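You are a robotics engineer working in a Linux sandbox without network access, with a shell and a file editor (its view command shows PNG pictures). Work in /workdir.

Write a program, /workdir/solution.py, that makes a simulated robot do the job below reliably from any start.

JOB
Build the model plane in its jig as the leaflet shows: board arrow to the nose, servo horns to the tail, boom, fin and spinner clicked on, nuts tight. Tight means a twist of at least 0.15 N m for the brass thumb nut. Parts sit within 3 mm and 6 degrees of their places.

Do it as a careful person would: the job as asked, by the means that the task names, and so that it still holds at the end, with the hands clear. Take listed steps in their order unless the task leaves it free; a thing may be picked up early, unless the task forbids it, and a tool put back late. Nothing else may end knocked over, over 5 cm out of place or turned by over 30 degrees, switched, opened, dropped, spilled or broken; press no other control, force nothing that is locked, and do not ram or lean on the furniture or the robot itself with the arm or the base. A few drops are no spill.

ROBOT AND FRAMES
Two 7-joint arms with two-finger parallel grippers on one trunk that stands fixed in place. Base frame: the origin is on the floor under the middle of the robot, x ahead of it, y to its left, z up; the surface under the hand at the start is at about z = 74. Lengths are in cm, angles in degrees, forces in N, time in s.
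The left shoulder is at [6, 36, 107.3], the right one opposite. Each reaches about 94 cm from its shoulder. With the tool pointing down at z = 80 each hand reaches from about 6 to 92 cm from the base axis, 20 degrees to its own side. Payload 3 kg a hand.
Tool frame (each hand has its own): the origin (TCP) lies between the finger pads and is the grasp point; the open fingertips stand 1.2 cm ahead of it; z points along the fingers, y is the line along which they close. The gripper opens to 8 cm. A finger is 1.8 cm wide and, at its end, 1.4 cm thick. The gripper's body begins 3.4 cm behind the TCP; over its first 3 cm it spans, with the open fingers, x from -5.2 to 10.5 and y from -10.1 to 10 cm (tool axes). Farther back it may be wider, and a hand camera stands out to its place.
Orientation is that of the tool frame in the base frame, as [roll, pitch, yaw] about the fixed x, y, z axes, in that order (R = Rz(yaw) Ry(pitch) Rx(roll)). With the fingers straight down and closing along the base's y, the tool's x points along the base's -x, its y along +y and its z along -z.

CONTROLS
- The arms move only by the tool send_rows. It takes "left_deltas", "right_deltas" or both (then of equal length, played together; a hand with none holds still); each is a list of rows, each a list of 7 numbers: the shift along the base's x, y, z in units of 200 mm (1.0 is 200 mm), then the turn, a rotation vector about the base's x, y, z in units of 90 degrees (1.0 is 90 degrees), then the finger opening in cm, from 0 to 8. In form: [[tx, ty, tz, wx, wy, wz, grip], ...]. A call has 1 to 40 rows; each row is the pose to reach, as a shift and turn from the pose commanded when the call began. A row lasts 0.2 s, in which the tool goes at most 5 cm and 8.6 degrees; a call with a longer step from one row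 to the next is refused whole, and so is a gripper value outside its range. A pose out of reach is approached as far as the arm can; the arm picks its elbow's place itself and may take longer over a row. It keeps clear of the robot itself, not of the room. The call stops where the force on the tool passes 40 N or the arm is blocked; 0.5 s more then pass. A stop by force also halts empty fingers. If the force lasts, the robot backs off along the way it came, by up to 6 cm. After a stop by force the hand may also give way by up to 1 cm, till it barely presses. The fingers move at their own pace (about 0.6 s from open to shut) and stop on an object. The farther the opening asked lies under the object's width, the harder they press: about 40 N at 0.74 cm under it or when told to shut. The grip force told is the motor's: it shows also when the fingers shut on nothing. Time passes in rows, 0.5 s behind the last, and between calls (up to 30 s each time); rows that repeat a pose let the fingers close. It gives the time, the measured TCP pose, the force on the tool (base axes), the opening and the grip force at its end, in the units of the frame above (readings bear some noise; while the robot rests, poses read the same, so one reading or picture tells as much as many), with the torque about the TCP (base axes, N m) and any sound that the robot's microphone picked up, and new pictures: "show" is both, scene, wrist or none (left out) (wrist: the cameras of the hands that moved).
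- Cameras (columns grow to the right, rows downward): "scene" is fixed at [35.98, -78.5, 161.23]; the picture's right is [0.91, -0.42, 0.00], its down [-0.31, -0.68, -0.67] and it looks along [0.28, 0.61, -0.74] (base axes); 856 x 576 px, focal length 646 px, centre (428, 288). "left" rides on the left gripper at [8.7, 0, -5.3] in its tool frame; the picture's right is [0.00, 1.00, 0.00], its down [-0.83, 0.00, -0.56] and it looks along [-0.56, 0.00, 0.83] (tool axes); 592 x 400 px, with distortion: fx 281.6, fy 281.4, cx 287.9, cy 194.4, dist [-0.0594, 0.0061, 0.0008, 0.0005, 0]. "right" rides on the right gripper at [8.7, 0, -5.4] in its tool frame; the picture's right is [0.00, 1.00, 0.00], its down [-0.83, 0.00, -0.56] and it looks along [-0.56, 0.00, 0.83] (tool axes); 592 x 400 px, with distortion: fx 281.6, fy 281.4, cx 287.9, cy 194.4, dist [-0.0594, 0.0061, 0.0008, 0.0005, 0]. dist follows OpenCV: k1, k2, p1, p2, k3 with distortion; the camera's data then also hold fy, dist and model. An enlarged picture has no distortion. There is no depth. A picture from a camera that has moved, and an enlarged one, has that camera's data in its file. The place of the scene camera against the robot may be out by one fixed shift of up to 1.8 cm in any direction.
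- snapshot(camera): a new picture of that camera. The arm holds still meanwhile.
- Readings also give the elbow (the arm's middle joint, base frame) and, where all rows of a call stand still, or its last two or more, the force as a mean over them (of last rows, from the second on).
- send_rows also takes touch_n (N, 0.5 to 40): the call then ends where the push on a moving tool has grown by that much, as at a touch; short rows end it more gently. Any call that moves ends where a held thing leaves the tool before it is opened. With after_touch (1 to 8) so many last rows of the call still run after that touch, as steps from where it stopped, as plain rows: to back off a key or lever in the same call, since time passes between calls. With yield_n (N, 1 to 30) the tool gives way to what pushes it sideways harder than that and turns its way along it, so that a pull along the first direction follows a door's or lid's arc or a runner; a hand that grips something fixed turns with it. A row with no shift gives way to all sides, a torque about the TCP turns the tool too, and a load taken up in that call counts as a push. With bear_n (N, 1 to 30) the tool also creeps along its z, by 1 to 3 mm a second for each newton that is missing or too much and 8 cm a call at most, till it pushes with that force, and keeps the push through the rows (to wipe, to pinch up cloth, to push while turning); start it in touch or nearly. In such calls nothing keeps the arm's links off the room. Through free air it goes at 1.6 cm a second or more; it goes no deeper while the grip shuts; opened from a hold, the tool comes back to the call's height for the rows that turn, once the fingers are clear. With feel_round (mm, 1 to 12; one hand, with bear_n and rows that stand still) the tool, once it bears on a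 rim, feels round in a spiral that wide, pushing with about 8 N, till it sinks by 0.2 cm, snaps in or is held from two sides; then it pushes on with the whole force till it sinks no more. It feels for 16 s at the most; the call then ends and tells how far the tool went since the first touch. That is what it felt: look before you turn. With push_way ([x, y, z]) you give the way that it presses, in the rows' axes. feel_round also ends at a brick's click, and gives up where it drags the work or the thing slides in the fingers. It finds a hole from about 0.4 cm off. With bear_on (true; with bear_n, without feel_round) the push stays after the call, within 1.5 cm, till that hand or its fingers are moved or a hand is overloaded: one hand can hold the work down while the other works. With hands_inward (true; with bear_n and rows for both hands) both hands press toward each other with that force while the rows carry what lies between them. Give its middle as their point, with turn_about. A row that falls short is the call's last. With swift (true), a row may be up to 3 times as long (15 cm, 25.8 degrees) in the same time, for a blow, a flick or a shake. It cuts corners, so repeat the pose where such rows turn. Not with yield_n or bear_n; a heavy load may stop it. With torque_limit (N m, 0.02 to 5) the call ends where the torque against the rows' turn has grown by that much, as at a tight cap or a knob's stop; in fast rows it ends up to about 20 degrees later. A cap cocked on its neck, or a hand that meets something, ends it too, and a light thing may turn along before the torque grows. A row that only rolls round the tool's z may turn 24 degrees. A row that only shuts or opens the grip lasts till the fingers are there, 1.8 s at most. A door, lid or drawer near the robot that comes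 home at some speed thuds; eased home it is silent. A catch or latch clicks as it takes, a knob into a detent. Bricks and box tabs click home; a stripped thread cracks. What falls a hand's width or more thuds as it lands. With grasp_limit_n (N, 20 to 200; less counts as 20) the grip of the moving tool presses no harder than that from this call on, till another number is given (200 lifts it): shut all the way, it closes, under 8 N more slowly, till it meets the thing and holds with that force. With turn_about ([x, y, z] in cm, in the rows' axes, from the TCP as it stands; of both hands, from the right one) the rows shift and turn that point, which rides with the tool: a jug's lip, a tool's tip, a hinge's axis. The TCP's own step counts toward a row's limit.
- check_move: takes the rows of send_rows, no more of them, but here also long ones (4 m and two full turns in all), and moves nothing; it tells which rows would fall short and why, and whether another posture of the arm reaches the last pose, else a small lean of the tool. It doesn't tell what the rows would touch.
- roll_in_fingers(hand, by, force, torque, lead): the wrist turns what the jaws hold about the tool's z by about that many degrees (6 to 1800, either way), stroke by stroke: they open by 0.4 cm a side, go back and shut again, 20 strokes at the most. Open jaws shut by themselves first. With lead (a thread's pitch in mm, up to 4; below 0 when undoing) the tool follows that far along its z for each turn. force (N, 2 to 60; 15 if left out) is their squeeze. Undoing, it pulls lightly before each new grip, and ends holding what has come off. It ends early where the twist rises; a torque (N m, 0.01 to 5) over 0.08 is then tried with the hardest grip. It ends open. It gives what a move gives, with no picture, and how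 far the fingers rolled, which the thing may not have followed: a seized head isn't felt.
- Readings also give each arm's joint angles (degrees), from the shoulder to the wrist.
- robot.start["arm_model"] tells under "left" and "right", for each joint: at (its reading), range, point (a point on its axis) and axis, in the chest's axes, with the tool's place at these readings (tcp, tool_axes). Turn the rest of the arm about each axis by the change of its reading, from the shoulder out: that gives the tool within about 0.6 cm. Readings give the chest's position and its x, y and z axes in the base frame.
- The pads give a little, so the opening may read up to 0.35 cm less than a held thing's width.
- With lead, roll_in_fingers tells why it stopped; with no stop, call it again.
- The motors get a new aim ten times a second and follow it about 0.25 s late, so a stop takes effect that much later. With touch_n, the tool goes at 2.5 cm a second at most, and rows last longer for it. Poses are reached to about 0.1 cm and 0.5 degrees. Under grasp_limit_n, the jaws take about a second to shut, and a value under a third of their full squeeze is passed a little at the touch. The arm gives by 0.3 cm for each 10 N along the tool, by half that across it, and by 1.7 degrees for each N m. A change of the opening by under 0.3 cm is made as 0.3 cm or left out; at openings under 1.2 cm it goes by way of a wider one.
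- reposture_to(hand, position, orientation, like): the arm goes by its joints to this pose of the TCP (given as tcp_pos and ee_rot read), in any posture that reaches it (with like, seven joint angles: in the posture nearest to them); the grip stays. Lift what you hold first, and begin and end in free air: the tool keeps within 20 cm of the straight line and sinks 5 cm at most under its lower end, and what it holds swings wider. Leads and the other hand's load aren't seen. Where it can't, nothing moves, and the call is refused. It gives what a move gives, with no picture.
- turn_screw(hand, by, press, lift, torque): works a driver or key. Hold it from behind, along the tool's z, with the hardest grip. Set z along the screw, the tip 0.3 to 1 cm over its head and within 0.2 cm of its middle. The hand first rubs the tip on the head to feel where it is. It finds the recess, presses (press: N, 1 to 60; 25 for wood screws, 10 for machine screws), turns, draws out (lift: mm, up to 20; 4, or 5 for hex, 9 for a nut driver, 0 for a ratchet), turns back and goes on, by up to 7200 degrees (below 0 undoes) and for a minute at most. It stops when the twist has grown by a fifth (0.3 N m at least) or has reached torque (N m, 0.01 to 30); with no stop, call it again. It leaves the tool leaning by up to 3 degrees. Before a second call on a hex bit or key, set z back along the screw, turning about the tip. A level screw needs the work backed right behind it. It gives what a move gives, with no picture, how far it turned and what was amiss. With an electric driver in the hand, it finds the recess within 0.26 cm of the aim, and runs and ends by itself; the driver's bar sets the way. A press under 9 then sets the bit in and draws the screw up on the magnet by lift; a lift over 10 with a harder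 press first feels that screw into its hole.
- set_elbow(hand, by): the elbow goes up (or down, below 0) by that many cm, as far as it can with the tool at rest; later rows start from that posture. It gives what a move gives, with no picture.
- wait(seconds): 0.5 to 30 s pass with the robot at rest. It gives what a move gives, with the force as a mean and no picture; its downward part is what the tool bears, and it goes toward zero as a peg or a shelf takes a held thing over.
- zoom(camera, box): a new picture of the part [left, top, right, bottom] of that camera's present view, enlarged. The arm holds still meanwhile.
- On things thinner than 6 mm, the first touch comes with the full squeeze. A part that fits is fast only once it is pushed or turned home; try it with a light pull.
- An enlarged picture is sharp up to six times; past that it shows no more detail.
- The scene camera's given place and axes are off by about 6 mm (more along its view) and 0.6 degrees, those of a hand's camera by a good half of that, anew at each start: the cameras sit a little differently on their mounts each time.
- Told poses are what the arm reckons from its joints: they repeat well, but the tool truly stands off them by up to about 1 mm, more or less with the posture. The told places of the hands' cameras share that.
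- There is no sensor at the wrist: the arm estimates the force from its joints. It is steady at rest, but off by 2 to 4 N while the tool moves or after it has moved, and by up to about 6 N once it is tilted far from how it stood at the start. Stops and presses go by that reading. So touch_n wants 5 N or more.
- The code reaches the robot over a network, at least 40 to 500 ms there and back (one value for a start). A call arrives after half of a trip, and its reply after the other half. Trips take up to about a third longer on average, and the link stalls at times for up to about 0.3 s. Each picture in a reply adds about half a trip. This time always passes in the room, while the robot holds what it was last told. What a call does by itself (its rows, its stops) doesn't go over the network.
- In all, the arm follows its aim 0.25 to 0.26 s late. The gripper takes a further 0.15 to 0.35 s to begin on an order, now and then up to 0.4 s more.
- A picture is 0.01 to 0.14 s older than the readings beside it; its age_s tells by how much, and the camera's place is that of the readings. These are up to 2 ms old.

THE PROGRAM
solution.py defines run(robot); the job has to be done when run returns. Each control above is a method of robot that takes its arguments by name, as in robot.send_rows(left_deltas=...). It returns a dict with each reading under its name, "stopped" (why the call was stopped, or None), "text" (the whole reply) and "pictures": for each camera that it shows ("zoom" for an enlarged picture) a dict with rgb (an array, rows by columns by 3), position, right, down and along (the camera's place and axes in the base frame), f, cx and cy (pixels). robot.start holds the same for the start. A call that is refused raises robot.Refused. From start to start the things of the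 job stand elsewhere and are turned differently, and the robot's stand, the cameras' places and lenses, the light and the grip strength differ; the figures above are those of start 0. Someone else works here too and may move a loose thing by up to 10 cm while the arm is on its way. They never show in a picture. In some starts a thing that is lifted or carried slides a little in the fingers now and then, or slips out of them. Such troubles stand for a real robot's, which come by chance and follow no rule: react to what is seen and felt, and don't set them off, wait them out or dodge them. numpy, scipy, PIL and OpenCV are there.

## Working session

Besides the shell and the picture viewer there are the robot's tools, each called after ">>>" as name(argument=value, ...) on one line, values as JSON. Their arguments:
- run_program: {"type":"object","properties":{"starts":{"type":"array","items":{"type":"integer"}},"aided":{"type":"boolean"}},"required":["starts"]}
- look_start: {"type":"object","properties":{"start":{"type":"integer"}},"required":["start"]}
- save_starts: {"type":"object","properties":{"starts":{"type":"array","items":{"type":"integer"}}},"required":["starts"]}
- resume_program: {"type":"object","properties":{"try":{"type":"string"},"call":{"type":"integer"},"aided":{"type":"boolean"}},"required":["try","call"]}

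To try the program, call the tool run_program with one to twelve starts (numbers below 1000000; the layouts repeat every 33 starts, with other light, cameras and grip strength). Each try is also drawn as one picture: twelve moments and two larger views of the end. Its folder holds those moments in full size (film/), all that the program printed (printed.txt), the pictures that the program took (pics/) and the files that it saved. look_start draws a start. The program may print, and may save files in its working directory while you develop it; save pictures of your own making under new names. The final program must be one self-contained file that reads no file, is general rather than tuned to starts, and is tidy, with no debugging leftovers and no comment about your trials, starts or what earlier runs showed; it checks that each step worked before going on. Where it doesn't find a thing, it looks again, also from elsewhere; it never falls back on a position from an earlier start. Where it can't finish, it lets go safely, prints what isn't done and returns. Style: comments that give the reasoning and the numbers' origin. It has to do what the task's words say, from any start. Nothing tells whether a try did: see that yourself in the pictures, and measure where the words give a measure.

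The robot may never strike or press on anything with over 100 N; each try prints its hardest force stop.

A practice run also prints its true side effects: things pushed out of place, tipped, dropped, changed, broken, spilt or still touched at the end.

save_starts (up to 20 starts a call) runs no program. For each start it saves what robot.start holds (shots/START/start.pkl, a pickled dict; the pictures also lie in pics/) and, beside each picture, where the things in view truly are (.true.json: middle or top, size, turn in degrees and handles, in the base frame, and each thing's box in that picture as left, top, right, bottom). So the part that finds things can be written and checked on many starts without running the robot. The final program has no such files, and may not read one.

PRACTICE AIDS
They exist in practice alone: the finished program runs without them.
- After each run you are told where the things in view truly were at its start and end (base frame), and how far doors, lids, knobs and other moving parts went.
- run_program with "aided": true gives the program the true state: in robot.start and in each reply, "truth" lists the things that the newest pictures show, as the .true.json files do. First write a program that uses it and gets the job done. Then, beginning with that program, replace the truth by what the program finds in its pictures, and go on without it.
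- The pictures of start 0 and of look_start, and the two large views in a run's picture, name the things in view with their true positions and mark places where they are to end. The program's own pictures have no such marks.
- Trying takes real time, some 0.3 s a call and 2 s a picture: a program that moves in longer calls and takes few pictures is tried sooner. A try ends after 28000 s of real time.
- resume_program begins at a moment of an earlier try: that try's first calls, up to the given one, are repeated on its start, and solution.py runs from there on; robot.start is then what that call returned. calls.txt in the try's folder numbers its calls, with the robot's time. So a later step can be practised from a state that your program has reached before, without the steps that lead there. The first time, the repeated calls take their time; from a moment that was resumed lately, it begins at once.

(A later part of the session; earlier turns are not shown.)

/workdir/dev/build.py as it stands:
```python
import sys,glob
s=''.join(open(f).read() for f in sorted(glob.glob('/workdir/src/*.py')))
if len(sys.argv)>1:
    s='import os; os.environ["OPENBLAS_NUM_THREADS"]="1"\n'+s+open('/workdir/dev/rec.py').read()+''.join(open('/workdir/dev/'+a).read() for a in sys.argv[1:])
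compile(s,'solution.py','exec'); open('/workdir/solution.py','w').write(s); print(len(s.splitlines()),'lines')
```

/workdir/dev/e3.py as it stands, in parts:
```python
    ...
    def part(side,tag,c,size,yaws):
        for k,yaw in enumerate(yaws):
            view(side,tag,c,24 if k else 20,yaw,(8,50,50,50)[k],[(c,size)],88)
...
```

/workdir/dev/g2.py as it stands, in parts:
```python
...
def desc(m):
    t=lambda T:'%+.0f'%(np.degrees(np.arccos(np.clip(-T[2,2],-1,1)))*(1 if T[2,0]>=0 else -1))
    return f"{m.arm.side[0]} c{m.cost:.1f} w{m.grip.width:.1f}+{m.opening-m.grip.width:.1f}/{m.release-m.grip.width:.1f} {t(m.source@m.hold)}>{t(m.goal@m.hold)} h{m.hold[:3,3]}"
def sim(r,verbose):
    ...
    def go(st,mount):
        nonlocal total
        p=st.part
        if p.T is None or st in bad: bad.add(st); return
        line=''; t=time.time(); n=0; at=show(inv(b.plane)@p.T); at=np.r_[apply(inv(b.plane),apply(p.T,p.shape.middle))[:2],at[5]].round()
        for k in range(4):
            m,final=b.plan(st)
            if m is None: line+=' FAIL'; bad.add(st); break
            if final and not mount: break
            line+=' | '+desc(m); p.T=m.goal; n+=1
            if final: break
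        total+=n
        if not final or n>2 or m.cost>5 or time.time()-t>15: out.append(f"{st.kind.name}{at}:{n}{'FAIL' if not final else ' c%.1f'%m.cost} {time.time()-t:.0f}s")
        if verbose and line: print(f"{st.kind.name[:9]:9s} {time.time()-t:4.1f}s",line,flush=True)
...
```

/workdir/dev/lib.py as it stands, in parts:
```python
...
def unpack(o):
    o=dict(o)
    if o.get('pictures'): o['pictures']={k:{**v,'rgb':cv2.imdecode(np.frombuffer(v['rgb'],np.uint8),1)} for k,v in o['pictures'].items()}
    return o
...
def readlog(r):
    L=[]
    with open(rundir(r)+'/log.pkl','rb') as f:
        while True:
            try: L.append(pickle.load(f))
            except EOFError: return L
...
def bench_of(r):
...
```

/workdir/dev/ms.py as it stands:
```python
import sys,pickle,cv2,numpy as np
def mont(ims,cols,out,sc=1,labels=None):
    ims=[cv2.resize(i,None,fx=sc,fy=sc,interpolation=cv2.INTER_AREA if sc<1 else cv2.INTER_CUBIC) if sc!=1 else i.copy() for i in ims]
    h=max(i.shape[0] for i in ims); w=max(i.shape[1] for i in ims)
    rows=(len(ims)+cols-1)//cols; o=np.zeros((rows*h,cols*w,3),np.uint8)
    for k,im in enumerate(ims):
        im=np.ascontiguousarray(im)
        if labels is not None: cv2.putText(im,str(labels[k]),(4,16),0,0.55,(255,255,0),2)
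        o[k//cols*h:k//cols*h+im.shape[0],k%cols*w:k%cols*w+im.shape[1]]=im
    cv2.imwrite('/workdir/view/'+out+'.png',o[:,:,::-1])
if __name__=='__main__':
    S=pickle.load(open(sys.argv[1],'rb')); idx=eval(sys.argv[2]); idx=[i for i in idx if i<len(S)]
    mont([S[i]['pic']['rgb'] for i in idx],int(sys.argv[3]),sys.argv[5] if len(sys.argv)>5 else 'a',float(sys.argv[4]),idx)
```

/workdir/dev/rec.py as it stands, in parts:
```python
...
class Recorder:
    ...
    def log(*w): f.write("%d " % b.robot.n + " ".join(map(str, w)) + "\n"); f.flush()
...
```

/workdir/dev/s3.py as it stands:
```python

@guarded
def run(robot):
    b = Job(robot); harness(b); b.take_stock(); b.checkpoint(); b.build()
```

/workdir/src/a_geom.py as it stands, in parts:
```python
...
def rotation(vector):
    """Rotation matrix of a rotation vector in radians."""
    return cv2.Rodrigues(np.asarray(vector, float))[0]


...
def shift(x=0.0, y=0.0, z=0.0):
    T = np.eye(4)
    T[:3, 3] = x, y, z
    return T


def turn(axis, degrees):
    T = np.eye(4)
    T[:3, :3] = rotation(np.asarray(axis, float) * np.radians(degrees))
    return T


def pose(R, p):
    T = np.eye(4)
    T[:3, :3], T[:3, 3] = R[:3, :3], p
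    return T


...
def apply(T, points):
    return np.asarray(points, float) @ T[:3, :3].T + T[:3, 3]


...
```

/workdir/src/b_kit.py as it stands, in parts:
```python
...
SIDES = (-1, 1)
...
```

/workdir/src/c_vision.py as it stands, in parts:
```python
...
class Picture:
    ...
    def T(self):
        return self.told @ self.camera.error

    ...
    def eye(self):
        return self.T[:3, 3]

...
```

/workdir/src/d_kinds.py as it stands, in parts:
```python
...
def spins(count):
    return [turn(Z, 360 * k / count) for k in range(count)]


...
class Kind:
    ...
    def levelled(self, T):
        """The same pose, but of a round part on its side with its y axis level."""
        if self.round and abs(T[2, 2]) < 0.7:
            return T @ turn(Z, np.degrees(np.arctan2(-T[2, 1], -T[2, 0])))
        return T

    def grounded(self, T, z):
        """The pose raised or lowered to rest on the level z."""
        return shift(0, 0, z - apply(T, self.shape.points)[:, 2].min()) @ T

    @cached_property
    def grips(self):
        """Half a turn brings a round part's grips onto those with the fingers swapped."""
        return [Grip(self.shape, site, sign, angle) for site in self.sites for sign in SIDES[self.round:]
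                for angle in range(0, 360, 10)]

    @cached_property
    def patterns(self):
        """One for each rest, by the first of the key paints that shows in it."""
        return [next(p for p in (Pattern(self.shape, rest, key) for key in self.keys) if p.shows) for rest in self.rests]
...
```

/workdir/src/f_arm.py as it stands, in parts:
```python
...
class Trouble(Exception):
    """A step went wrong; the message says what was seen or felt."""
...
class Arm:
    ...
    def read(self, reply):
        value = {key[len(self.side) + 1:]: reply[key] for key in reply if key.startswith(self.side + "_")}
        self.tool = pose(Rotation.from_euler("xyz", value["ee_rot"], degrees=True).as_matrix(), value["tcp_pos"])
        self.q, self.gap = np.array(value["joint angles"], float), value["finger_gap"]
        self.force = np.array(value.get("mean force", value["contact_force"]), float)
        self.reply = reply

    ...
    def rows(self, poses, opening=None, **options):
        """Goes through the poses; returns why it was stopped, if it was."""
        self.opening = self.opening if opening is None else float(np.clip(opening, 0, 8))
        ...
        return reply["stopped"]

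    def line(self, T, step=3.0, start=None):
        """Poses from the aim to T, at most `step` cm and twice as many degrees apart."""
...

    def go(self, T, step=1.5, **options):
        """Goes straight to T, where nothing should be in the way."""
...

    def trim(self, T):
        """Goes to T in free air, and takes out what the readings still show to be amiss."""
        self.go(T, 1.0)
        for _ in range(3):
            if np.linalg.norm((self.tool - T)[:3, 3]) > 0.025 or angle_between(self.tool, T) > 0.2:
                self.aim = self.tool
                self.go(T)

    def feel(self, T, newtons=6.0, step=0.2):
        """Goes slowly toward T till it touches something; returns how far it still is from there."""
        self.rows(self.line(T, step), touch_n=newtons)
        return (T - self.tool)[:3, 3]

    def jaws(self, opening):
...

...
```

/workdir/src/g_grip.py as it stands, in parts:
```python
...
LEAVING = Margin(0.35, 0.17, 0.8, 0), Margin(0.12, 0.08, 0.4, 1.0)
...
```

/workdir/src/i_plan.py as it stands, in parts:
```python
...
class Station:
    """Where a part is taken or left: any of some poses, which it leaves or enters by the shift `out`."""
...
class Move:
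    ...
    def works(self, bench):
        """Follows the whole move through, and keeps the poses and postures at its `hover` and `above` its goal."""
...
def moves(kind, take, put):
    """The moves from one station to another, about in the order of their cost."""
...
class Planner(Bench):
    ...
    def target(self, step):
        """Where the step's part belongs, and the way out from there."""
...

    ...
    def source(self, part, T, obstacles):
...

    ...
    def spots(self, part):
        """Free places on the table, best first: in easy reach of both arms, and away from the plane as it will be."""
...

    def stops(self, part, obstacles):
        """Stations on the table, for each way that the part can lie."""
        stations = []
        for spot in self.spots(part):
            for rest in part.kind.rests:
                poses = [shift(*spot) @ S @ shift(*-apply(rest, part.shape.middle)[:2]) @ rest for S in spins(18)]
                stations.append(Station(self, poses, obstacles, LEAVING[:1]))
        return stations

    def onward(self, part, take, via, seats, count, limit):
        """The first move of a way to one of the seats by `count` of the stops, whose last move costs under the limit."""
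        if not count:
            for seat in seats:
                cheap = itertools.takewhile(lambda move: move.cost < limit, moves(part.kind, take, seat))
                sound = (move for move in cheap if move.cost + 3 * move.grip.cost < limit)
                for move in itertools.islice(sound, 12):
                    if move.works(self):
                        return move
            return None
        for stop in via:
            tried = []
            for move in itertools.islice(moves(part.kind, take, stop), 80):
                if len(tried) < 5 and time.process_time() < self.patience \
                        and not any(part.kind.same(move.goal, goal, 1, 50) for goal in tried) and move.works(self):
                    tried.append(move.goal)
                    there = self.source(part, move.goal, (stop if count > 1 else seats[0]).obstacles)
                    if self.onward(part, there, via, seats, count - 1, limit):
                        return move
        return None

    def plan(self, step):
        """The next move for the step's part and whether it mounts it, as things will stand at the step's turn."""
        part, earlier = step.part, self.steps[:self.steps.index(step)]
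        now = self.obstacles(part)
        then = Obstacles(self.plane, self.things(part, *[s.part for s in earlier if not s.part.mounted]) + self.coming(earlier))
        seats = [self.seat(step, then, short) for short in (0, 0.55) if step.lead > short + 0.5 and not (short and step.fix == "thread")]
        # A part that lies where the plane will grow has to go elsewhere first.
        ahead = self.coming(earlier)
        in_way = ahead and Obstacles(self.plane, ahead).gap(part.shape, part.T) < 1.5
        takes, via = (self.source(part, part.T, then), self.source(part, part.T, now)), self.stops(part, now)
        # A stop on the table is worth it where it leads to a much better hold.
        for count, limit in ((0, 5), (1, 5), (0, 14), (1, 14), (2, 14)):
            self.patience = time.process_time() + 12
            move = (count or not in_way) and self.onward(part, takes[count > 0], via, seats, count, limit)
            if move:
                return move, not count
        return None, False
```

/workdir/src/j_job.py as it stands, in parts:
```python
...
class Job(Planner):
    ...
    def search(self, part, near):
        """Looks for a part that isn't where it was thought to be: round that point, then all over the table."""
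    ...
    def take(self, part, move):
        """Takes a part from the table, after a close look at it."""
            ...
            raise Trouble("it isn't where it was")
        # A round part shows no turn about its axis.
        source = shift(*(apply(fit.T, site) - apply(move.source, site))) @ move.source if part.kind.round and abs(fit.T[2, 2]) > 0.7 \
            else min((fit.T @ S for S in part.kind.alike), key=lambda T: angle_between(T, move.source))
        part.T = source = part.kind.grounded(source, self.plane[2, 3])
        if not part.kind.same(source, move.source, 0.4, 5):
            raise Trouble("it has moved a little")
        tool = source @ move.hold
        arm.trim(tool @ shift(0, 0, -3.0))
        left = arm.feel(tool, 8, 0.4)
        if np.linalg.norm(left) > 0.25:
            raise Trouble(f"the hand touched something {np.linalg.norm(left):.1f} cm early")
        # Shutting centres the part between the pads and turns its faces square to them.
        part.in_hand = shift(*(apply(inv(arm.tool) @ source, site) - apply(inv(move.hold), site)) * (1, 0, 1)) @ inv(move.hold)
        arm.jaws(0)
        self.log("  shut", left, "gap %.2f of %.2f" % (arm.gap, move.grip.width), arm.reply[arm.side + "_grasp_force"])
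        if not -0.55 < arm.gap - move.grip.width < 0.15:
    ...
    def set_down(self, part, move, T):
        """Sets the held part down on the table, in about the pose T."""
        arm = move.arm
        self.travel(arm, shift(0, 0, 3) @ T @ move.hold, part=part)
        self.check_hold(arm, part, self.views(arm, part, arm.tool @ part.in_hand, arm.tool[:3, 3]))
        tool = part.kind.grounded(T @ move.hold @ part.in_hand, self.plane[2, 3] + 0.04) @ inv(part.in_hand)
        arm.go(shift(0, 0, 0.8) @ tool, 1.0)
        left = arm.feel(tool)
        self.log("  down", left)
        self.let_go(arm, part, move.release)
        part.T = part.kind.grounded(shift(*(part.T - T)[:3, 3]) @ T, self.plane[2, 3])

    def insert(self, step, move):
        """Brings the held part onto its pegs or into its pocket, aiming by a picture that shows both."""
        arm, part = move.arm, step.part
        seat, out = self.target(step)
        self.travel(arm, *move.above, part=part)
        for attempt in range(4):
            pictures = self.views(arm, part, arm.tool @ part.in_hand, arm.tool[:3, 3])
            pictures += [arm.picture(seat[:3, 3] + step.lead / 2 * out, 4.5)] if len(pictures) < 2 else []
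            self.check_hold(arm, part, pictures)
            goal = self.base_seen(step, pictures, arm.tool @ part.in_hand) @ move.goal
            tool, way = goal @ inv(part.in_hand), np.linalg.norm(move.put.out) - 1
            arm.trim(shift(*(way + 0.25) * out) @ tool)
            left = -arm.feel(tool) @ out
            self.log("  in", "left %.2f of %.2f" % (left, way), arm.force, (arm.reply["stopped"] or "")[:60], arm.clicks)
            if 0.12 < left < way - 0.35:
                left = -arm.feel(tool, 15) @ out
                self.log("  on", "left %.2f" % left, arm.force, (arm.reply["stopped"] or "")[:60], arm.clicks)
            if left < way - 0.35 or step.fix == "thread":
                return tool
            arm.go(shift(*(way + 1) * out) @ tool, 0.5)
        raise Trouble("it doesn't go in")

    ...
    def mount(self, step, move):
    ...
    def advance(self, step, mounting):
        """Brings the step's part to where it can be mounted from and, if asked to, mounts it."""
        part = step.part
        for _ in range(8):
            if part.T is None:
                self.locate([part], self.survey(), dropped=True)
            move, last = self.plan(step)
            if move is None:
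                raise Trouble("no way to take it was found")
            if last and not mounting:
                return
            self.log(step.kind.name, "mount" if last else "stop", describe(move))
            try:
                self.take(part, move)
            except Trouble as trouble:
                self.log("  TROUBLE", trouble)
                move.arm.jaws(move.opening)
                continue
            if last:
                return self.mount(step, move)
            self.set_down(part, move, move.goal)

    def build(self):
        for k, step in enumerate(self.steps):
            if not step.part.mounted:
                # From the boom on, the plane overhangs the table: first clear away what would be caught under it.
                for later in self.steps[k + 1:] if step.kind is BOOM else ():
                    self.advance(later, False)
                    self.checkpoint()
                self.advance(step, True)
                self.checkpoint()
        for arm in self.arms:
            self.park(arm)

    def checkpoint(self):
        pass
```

>>> run_program(starts=[0])

```text
start 0: the program ran to its end; ended at 120 s after 60 calls; force stops 0; side effects: none; picture: runs/020_start0/film.png
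truly, at the start (base frame, cm): yellow battery middle [73.1, 44.2, 75.1], turned 67.0 degrees; purple receiver middle [49.3, 9.9, 74.9], turned 133.0 degrees; tail servo middle [44.5, 18.1, 75.8], turned 86.0 degrees; tail servo middle [56.6, 8.2, 75.8], turned -89.0 degrees; blue spacer middle [41.4, 38.0, 74.6], turned 119.0 degrees; blue spacer middle [55.4, 16.9, 74.6], turned -92.0 degrees; blue spacer middle [62.1, 27.9, 74.6], turned -93.0 degrees; blue spacer middle [76.4, 3.4, 74.6], turned 18.0 degrees; controller board middle [71.4, -16.9, 74.5], turned 46.0 degrees; cardboard tailplane middle [51.5, 30.3, 74.6], turned -92.0 degrees; green-tipped wing middle [60.5, -47.7, 75.5], turned 29.0 degrees; red-tipped wing middle [79.5, -40.8, 75.5], turned -157.0 degrees; wing bridge middle [82.0, -24.0, 74.4], turned 7.0 degrees; red motor middle [47.4, -1.9, 76.7], turned 107.0 degrees; small propeller middle [85.0, 30.2, 74.5], turned -151.0 degrees; tail boom middle [67.9, 11.5, 75.9], turned -88.0 degrees
truly, at the end (base frame, cm): yellow battery middle [73.1, 44.2, 75.1], turned 67.0 degrees; purple receiver middle [49.3, 9.9, 74.9], turned 133.0 degrees; tail servo middle [44.5, 18.1, 75.8], turned 86.0 degrees; tail servo middle [56.6, 8.2, 75.8], turned -89.0 degrees; blue spacer middle [55.4, 16.9, 74.6], turned -92.0 degrees; blue spacer middle [62.1, 27.9, 74.6], turned -93.0 degrees; blue spacer middle [76.4, 3.4, 74.6], turned 18.0 degrees; controller board middle [71.4, -16.9, 74.5], turned 46.0 degrees; cardboard tailplane middle [51.5, 30.3, 74.6], turned -92.0 degrees; green-tipped wing middle [60.5, -47.7, 75.5], turned 29.0 degrees; red-tipped wing middle [79.5, -40.8, 75.5], turned -157.0 degrees; wing bridge middle [82.0, -24.0,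 74.4], turned 7.0 degrees; red motor middle [47.4, -1.9, 76.7], turned 107.0 degrees; small propeller middle [85.0, 30.2, 74.5], turned -151.0 degrees; tail boom middle [67.9, 11.5, 75.9], turned -88.0 degrees; cardboard fin middle [39.6, -23.3, 74.6], turned 116.0 degrees
left rp +3 -1 +3 (0.3)
v +1 -1 -2 (0.1) | ^ +3 -1 +1 (0.1) | v -3 +2 -1 (0.1) | ^ +1 -1 +3 (0.1) | v +0 +0 -5 (0.1) | ^ +2 +1 +1 (0.1)
hold -2 -2 -3 (0.1) | hold -2 -2 -3 (0.1) | hold -2 -2 -3 (0.1)
0.05 -2 +1 +0 (0.1) | 0.1 +2 +4 +3 (0.1) | -0.05 -5 +2 +1 (0.1)
steps -1 -1 +1 (0.1) | +0 +1 -5 (0.1) | +1 +0 +0 (0.1) | +3 +1 -2 (0.1) | +1 -2 -1 (0.1)
rp +1 +1 -2 (0.1) | -1 +5 +2 (0.2) | +0 -5 +3 (0.1)
wiggle +5 -3 +0 (0.1) | -1 -2 +3 (0.1) | +2 +0 -1 (0.1)
right rp +3 +4 -7 (0.2)
v +3 +2 +1 (0.1) | ^ -1 +2 -2 (0.2) | v +1 +2 -2 (0.1) | ^ -2 +1 -4 (0.2) | v +1 -1 +2 (0.1) | ^ -2 +0 +2 (0.2)
hold -2 -2 +2 (0.1) | hold -2 -2 +2 (0.1) | hold -2 -2 +2 (0.1)
0.05 -1 -1 +0 (0.1) | 0.1 +0 +0 -1 (0.1) | -0.05 +4 -2 +5 (0.1)
steps -4 +2 -3 (0.2) | -2 +1 +3 (0.2) | +3 +0 +5 (0.1) | -1 -1 -4 (0.1) | -4 -2 -1 (0.2)
rp -3 -1 +1 (0.2) | -5 +5 +0 (0.2) | +4 +2 +2 (0.2)
wiggle +1 +6 -2 (0.1) | +1 +3 -1 (0.1) | +4 +1 +3 (0.1)
60 calls, sim 120 s, real 67 s
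```

```bash
cd /workdir; python - <<'EOF'
p='src/f_arm.py'; s=open(p).read()
a=s.index("    def trim(self"); b=s.index("    def feel(self")
s=s[:a]+s[b:]
s=s.replace('''        self.rows(self.line(T, step), touch_n=newtons)
''','''        if "left the tool" in (self.rows(self.line(T, step), touch_n=newtons) or ""):
            raise Trouble(self.reply["stopped"])
''')
open(p,'w').write(s)
p='src/j_job.py'; s=open(p).read()
s=s.replace("arm.trim(tool @ shift(0, 0, -3.0))","arm.go(tool @ shift(0, 0, -3.0))").replace("arm.trim(shift(*(way + 0.25) * out) @ tool)","arm.go(shift(*(way + 0.4) * out) @ tool, 0.4)")
a=s.index("            try:\n                self.take(part, move)"); b=s.index("    def build(self)")
s=s[:a]+'''            try:
                self.take(part, move)
                if last:
                    return self.mount(step, move)
                self.set_down(part, move, move.goal)
            except Trouble as trouble:
                self.log("  TROUBLE", trouble)
                self.recover(part, move)

    def recover(self, part, move):
        """After a trouble: a part that is still held goes back to where it lay, and a lost one is looked for."""
        arm = move.arm
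        if part.in_hand is None:
            arm.jaws(move.opening)
            return
        if arm.gap > 0.5:
            try:
                return self.set_down(part, move, move.source)
            except Trouble:
                if arm.gap > 0.5:
                    raise
        part.in_hand = None
        self.search(part, arm.tool[:3, 3])

'''+s[b:]
open(p,'w').write(s)
EOF
cat > dev/g4.py <<'EOF'
exec(open('/workdir/dev/g2.py').read().split("def sim")[0])
b=bench_of('017_start0'); seen=set()
for p in b.parts: p.T=None
for st in b.steps:
    if st.kind not in seen and (len(sys.argv)<2 or any(a in st.kind.name for a in sys.argv[1:])):
        seen.add(st.kind)
        for i,rest in list(enumerate(st.kind.rests))[st.kind.usual:]:
            st.part.T=shift(42,5,74)@turn(Z,33)@rest; line=''; t=time.time()
            for k in range(4):
                m,final=b.plan(st)
                if m is None: line+=' FAIL'; break
                line+=' | '+desc(m).split(' h')[0]; st.part.T=m.goal
                if final: break
            print(st.kind.name[:8],i,'%.0fs'%(time.time()-t),line,flush=True)
    st.part.T=b.target(st)[0]; st.part.mounted=True
EOF
timeout 560 python dev/g4.py
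```

```text
servo 1 9s  | r c1.2 w3.9+1.2/0.7 +0>+0 | r c5.9 w3.9+0.6/0.2 +50>-40
servo 2 17s  FAIL
receiver 1 11s  | r c0.0 w2.2+1.2/0.7 +0>+0 | l c2.2 w2.2+1.2/0.7 +60>-30 | l c0.8 w4.0+1.2/0.7 +0>-0
receiver 2 18s  FAIL
battery 1 24s  FAIL
battery 2 24s  | r c1.0 w6.2+1.2/0.7 +0>+0 | r c5.0 w6.2+0.6/0.7 -40>+50 | r c0.8 w3.0+1.2/0.7 +0>+0
spacer 1 18s  FAIL
board 1 18s  FAIL
tailplan 1 0s  FAIL
fin 2 0s  | l c1.3 w1.8+1.2/0.7 +20>+20
red-tipp 1 18s  FAIL
green-ti 1 17s  FAIL
thumb nu 1 4s  FAIL
thumb nu 2 17s  FAIL
motor 1 0s  | r c0.5 w2.8+1.2/0.7 -2>+10
```

```bash
cd /workdir; python - <<'EOF'
p='src/i_plan.py'; s=open(p).read()
a=s.index("    def stops(self"); b=s.index("    def onward(self")
s=s[:a]+'''    def stops(self, part, obstacles):
        """Stations on the table, for each way that the part can lie.  The hand can turn a part by some 85 degrees
        between two stops, so the part may also be left on an edge, to rock the last 14 degrees by itself."""
        stations, table = [], self.plane[2, 3]
        for spot in self.spots(part):
            for rest in part.kind.rests:
                centred = shift(*-apply(rest, part.shape.middle)[:2]) @ rest
                tilts = [turn(axis, 14 * s) for axis in (X, Y) for s in SIDES]
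                for count, rocks in ((18, [np.eye(4)]), (8, tilts))[:1 + (rest[2, :3] @ part.T[2, :3] < 0.7)]:
                    poses = [part.kind.grounded(shift(*spot) @ S @ rock @ centred, table) for S in spins(count) for rock in rocks]
                    stations.append(Station(self, poses, obstacles, LEAVING[:1]))
        return stations

'''+s[b:]
s=s.replace('''                    there = self.source(part, move.goal, (stop''','''                    there = self.source(part, part.kind.settled(move.goal, self.plane[2, 3]), (stop''')
open(p,'w').write(s)
p='src/d_kinds.py'; s=open(p).read()
s=s.replace('''    @cached_property
    def grips(self):''','''    def settled(self, T, z):
        """The pose that it comes to when let go on the level z."""
        ups = np.array([S[:3, :3] @ rest[2, :3] for rest in self.rests for S in self.alike]) @ T[:3, :3].T
        middle = apply(T, self.shape.middle)
        rock = pose(rotation(np.cross(ups[ups[:, 2].argmax()], Z)), middle) @ shift(*-middle)
        return self.levelled(self.grounded(rock @ T, z))

    @cached_property
    def grips(self):''')
open(p,'w').write(s)
p='src/j_job.py'; s=open(p).read()
s=s.replace("part.T = part.kind.grounded(shift(*(part.T - T)[:3, 3]) @ T, self.plane[2, 3])","part.T = part.kind.settled(part.T, self.plane[2, 3])")
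open(p,'w').write(s)
for p in('dev/g2.py','dev/g4.py'):
    s=open(p).read(); s=s.replace("p.T=m.goal","p.T=p.kind.settled(m.goal,b.plane[2,3])").replace("st.part.T=m.goal","st.part.T=st.kind.settled(m.goal,74)"); open(p,'w').write(s)
EOF
timeout 560 python dev/g4.py servo rece batt spacer nut; python dev/build.py s3.py
```

```text
servo 1 5s  | r c1.2 w3.9+1.2/0.7 +0>+0 | r c2.9 w3.9+1.2/0.7 +40>-36 | l c1.2 w1.3+1.2/0.2 -0>-0
servo 2 1s  | r c2.5 w3.9+1.2/0.7 +40>-36 | l c1.2 w1.3+1.2/0.2 -0>-0
receiver 1 2s  | l c1.6 w2.2+1.2/0.7 +40>-36 | l c0.8 w4.0+1.2/0.7 +0>-0
receiver 2 1s  | r c1.3 w4.0+1.2/0.7 -30>+46 | l c0.8 w4.0+1.2/0.7 -0>-0
battery 1 25s  FAIL
battery 2 1s  | l c4.1 w6.2+0.6/0.7 +40>-36 | r c0.8 w3.0+1.2/0.7 +0>+0
spacer 1 10s  | l c0.1 w1.2+1.2/0.7 -0>-0 | r c3.8 w1.2+0.6/0.7 +50>-26 | r c1.5 w1.2+1.2/0.2 +0>-0
thumb nu 1 17s  FAIL
thumb nu 2 1s  | r c1.1 w2.4+1.2/0.7 -30>+46 | r c0.0 w2.4+1.2/0.7 +0>-0
1954 lines
```

```bash
cd /workdir; python - <<'EOF'
p='src/i_plan.py'; s=open(p).read()
s=s.replace('''                return move, not count
        return None, False
''','''                return move, not count
        # What lies upside down is first turned onto its side.
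        for stop in via if part.T[2, 2] < -0.7 else ():
            for move in itertools.islice(moves(part.kind, takes[1], stop), 12) if abs(stop.poses[0][2, 2]) < 0.5 else ():
                if move.works(self):
                    return move, False
        return None, False
''')
open(p,'w').write(s)
EOF
python dev/build.py s3.py
```

```text
1959 lines
```

>>> run_program(starts=[0])

```text
start 0: the program ran to its end; ended at 840 s after 513 calls; force stops 0; side effects: none; picture: runs/021_start0/film.png
truly, at the start (base frame, cm): yellow battery middle [73.1, 44.2, 75.1], turned 67.0 degrees; purple receiver middle [49.3, 9.9, 74.9], turned 133.0 degrees; tail servo middle [44.5, 18.1, 75.8], turned 86.0 degrees; tail servo middle [56.6, 8.2, 75.8], turned -89.0 degrees; blue spacer middle [41.4, 38.0, 74.6], turned 119.0 degrees; blue spacer middle [55.4, 16.9, 74.6], turned -92.0 degrees; blue spacer middle [62.1, 27.9, 74.6], turned -93.0 degrees; blue spacer middle [76.4, 3.4, 74.6], turned 18.0 degrees; controller board middle [71.4, -16.9, 74.5], turned 46.0 degrees; cardboard tailplane middle [51.5, 30.3, 74.6], turned -92.0 degrees; green-tipped wing middle [60.5, -47.7, 75.5], turned 29.0 degrees; red-tipped wing middle [79.5, -40.8, 75.5], turned -157.0 degrees; wing bridge middle [82.0, -24.0, 74.4], turned 7.0 degrees; red motor middle [47.4, -1.9, 76.7], turned 107.0 degrees; small propeller middle [85.0, 30.2, 74.5], turned -151.0 degrees; tail boom middle [67.9, 11.5, 75.9], turned -88.0 degrees
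truly, at the end (base frame, cm): yellow battery middle [62.0, -17.7, 82.0], turned 90.0 degrees; purple receiver middle [62.1, 1.9, 81.8], turned 90.0 degrees; tail servo middle [63.7, -2.5, 82.7], turned -90.0 degrees; tail servo middle [60.3, -2.4, 82.7], turned -90.0 degrees; blue spacer middle [41.4, 38.0, 74.6], turned 119.0 degrees; blue spacer middle [60.3, -6.7, 81.5], turned -42.0 degrees; blue spacer middle [63.5, 22.9, 74.6], turned -107.0 degrees; blue spacer middle [75.8, 2.2, 74.6], turned 42.0 degrees; controller board middle [71.4, -16.9, 74.5], turned 46.0 degrees; cardboard tailplane middle [51.5, 30.3, 74.6], turned -92.0 degrees; green-tipped wing middle [60.5, -47.7, 75.5], turned 29.0 degrees; red-tipped wing middle [79.5, -40.8, 75.5], turned -157.0 degrees; wing bridge middle [82.0, -24.0, 74.4], turned 7.0 degrees; red motor middle [47.4, -1.9, 76.7], turned 107.0 degrees; small propeller middle [85.0, 30.2, 74.5], turned -151.0 degrees; tail boom middle [67.9, 11.5, 75.9], turned -88.0 degrees
Traceback (most recent call last):
  File "solution.py", line 1959, in run
    b = Job(robot); harness(b); b.take_stock(); b.checkpoint(); b.build()
                                                                ~~~~~~~^^
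  File "solution.py", line 1895, in build
    self.advance(step, True)
    ~~~~~~~~~~~~^^^^^^^^^^^^
  File "solution.py", line 1860, in advance
    raise Trouble("no way to take it was found")
<run_path>.Trouble: no way to take it was found
513 calls, sim 839 s, real 844 s
```

```bash
cd /workdir; tail -n +31 runs/021_start0/log.txt | cut -c1-130 | grep -v "shut\|  base" | head -75
```

```text
50 servo mount l c1.2 w1.3+1.2/0.2 -0>-0 h[-0.    0.    2.35]
55   hover 0.62/519 [ 0.04  0.01 -0.01] [-0.06  0.07  0.42]
65   hold 0.61 0.60/726 [-0.02  0.09 -0.12] [-0.03 -0.09  0.42] [-0.02  0.09 -0.12] [-0.01 -0.12  0.4 ]
67   in left 0.06 of 1.00 [0.  0.8 1.1]  0
71   seat 0.60/852 [-0.03 -0.01 -0.02] [-0.2   1.1   0.27]
71 receiver mount l c0.8 w4.0+1.2/0.7 -0>-0 h[-0.  0.  2.]
76   hover 0.77/198 [ 0.05 -0.13 -0.05] [ 0.02 -0.01 -0.34]
85   hold 0.93 0.93/291 [ 0.06  0.1  -0.04] [-0.18 -0.44 -0.05] [ 0.06  0.1  -0.04] [-0.21 -0.5  -0.08]
87   in left 0.03 of 0.60 [-0.6  0.2  1.7]  0
91   seat 0.84/266 [-0.01  0.02 -0.03] [ 0.39  0.49 -0.34]
91 battery mount l c0.9 w3.0+1.2/0.7 -0>-0 h[-0.   0.   2.2]
96   hover 0.84/438 [-0.01 -0.07 -0.02] [ 0.14 -0.04  1.31]
106   hold 0.90 0.90/640 [-0.03  0.09  0.01] [0.25 0.36 0.06] [-0.03  0.09  0.01] [0.25 0.36 0.06]
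108   in left -0.03 of 0.80 [-0.4  0.9  0. ]  0
112   seat 0.92/797 [ 0.01  0.01 -0.  ] [ 0.02  0.26 -0.04]
112 spacer mount l c1.5 w1.2+1.2/0.2 +0>-0 h[0.3  0.   1.57]
117   hover 0.86/235 [ 0.01 -0.07 -0.01] [ -0.07   0.02 -16.85]
127   hold 0.65 0.63/206 [-0.31  0.06  0.09] [ 0.24  2.83 -0.03] [-0.33  0.05  0.11] [0.07 3.11 0.09]
129   in left 0.94 of 2.40 [-0.6 -0.8  0.6] stopped in row 12 (left hand): the force on the tool changed 0
130   on left 0.25 [ 0.6 -3.7  2. ]  0
134   seat 0.86/233 [-0.01  0.02 -0.02] [-0.12 -0.19  0.12]
134 spacer mount l c1.7 w1.2+1.2/0.2 -0>-0 h[0.3  0.   1.57]
140   hover 0.87/233 [-0.01 -0.05 -0.04] [ -0.01  -0.06 -19.12]
150   hold 0.77 0.69/229 [-0.07  0.06  0.18] [-0.09 -1.3   0.05] [-0.17  0.06  0.21] [0.3  2.81 0.09]
152   in left 2.23 of 2.40 [-0.7  0.2  0.9] stopped in row 6 (left hand): the force on the tool changed  0
155   hold 0.76 0.69/240 [ 0.    0.03 -0.01] [ 0.32 -0.09  0.13] [-0.09  0.05  0.01] [1.03 4.12 0.03]
157   in left 2.25 of 2.40 [-0.8 -0.2  1.2] stopped in row 7 (left hand): the force on the tool changed  0
160   hold 0.77 0.68/235 [-0.   -0.01 -0.01] [-0.34 -0.11  0.11] [-0.1   0.02  0.  ] [ 0.79  4.25 -0.05]
162   in left 2.26 of 2.40 [ 0.5 -0.6  1.1] stopped in row 6 (left hand): the force on the tool changed  0
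165   hold 0.59 0.60/241 [-0.03  0.02  0.03] [0.56 1.71 0.01] [-0.04  0.03  0.03] [ 0.93  2.64 -0.02]
167   in left 2.23 of 2.40 [-0.6  0.7  0.2] stopped in row 7 (left hand): the force on the tool changed  0
168   TROUBLE it doesn't go in
173   hold 0.67 0.67/125 [-0.13 -0.14 -0.09] [-0.54  2.73  0.03] [-0.14 -0.14 -0.08] [-0.56  2.99 -0.01]
175   down [0.03 0.   0.02]
177 spacer mount l c1.7 w1.2+1.2/0.2 +0>-0 h[0.3  0.   1.57]
180   hover 0.87/233 [-0.08  0.12 -0.05] [-0.02 -0.06 -5.58]
190   hold 0.79 0.70/233 [0.02 0.08 0.12] [ 0.01 -1.38  0.12] [-0.07  0.1   0.15] [0.98 2.89 0.08]
192   in left 2.28 of 2.40 [-0.5  0.1  1.1] stopped in row 7 (left hand): the force on the tool changed  0
195   hold 0.79 0.70/243 [-0.02  0.03  0.02] [ 0.08 -0.13  0.15] [-0.12  0.05  0.05] [1.11 4.11 0.25]
197   in left 2.26 of 2.40 [-0.8  0.4  0.5] stopped in row 6 (left hand): the force on the tool changed  0
200   hold 0.55 0.54/234 [-0.06 -0.02 -0.02] [-0.06  2.52 -0.01] [-0.06 -0.02 -0.02] [0.04 2.69 0.07]
202   in left 2.32 of 2.40 [0.7 1.4 1.5] stopped in row 6 (left hand): the force on the tool changed  0
205   hold 0.78 0.70/239 [0.03 0.01 0.01] [ 0.11 -2.46  0.08] [-0.05  0.04  0.02] [0.96 1.72 0.14]
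207   in left 2.29 of 2.40 [-0.1  1.7  2.2] stopped in row 6 (left hand): the force on the tool changed  0
208   TROUBLE it doesn't go in
213   hold 0.76 0.69/132 [-0.11 -0.05  0.09] [-0.02 -0.    0.  ] [-0.22 -0.04  0.13] [ 0.3   4.65 -0.03]
215   down [-0.    0.02 -0.03]
217 spacer mount l c1.8 w1.2+1.2/0.2 -0>-0 h[0.3  0.   1.57]
220   hover 0.87/234 [-0.19  0.09 -0.03] [-0.01 -0.06 23.89]
230   hold 0.69 0.68/236 [-0.16  0.11  0.16] [0.76 2.22 0.1 ] [-0.18  0.11  0.17] [0.88 2.75 0.16]
232   in left 2.21 of 2.40 [-0.7  0.7  2. ] stopped in row 6 (left hand): the force on the tool changed  0
235   hold 0.68 0.63/229 [-0.04 -0.   -0.04] [-0.    0.39 -0.01] [ 0.02 -0.05 -0.19] [-2.77  9.82  0.75]
237   in left 2.25 of 2.40 [-0.9 -0.1  0.5] stopped in row 6 (left hand): the force on the tool changed  0
240   hold 0.69 0.63/236 [0.02 0.   0.  ] [ 0.11  0.14 -0.01] [ 0.07 -0.05 -0.14] [-2.81  9.5   0.61]
242   in left 2.24 of 2.40 [-0.1  0.9  1.6] stopped in row 6 (left hand): the force on the tool changed  0
245   hold 0.71 0.71/228 [ 0.02 -0.01 -0.02] [-0.02 -0.12 -0.  ] [ 0.02 -0.02 -0.02] [-0.14 -0.06 -0.  ]
247   in left 2.27 of 2.40 [ 0.  -0.8  1. ] stopped in row 6 (left hand): the force on the tool changed  0
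248   TROUBLE it doesn't go in
253   hold 0.68 0.67/125 [-0.12 -0.09  0.02] [-0.25  0.37  0.02] [-0.13 -0.09  0.03] [-0.42  0.43 -0.04]
255   down [-0.01  0.01 -0.03]
257 spacer mount l c1.8 w1.2+1.2/0.2 +10>+10 h[0.29 0.   1.62]
263   hover 0.88/217 [-0.15  0.2  -0.03] [ 0.06  0.08 25.76]
273   hold 0.70 0.70/226 [-0.41  0.07  0.16] [0.48 2.8  0.12] [-0.45  0.07  0.19] [0.62 3.12 0.17]
275   in left 2.19 of 2.40 [-0.6  0.7  1.4] stopped in row 7 (left hand): the force on the tool changed  0
278   hold 0.71 0.70/229 [-0.07  0.02 -0.01] [0.18 0.32 0.03] [-0.07  0.02 -0.01] [0.38 0.38 0.07]
280   in left 2.12 of 2.40 [ 0.3 -0.7 -0.1] stopped in row 7 (left hand): the force on the tool changed  0
283   hold 0.70 0.70/230 [ 0.01  0.01 -0.  ] [ 0.    0.02 -0.01] [ 0.02  0.01 -0.  ] [ 0.12 -0.05  0.01]
285   in left 2.17 of 2.40 [-0.4  0.8  1.1] stopped in row 6 (left hand): the force on the tool changed  0
288   hold 0.70 0.70/231 [0.03 0.01 0.03] [0.24 0.02 0.06] [0.03 0.01 0.03] [ 0.33 -0.02  0.23]
290   in left 2.12 of 2.40 [-0.5  0.6 -0.1] stopped in row 7 (left hand): the force on the tool changed  0
291   TROUBLE it doesn't go in
296   hold 0.72 0.86/125 [ 0.09 -0.18  0.  ] [-0.33 -0.01  0.01] [ 0.29 -0.19 -0.05] [-0.94 -4.68 -0.04]
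298   down [-0.01 -0.04 -0.02]
300 spacer mount l c1.8 w1.2+1.2/0.2 +10>+10 h[0.29 0.   1.62]
305   hover 0.88/215 [ 0.11 -0.09 -0.03] [0.06 0.07 2.76]
```

```bash
cd /workdir; cat > dev/pv.py <<'EOF'
exec(open('/workdir/dev/lib.py').read())
L=[e for e in readlog(sys.argv[1]) if e[0]=='call']
ims=[list(unpack(L[int(n)-1][3])['pictures'].values())[0]['rgb'] for n in sys.argv[2:]]
mont(ims,2 if len(ims)<5 else 3,'a',1 if len(ims)<5 else .75)
EOF
python dev/pv.py 021_start0 126 127 149 272
```

```text
(no output)
```

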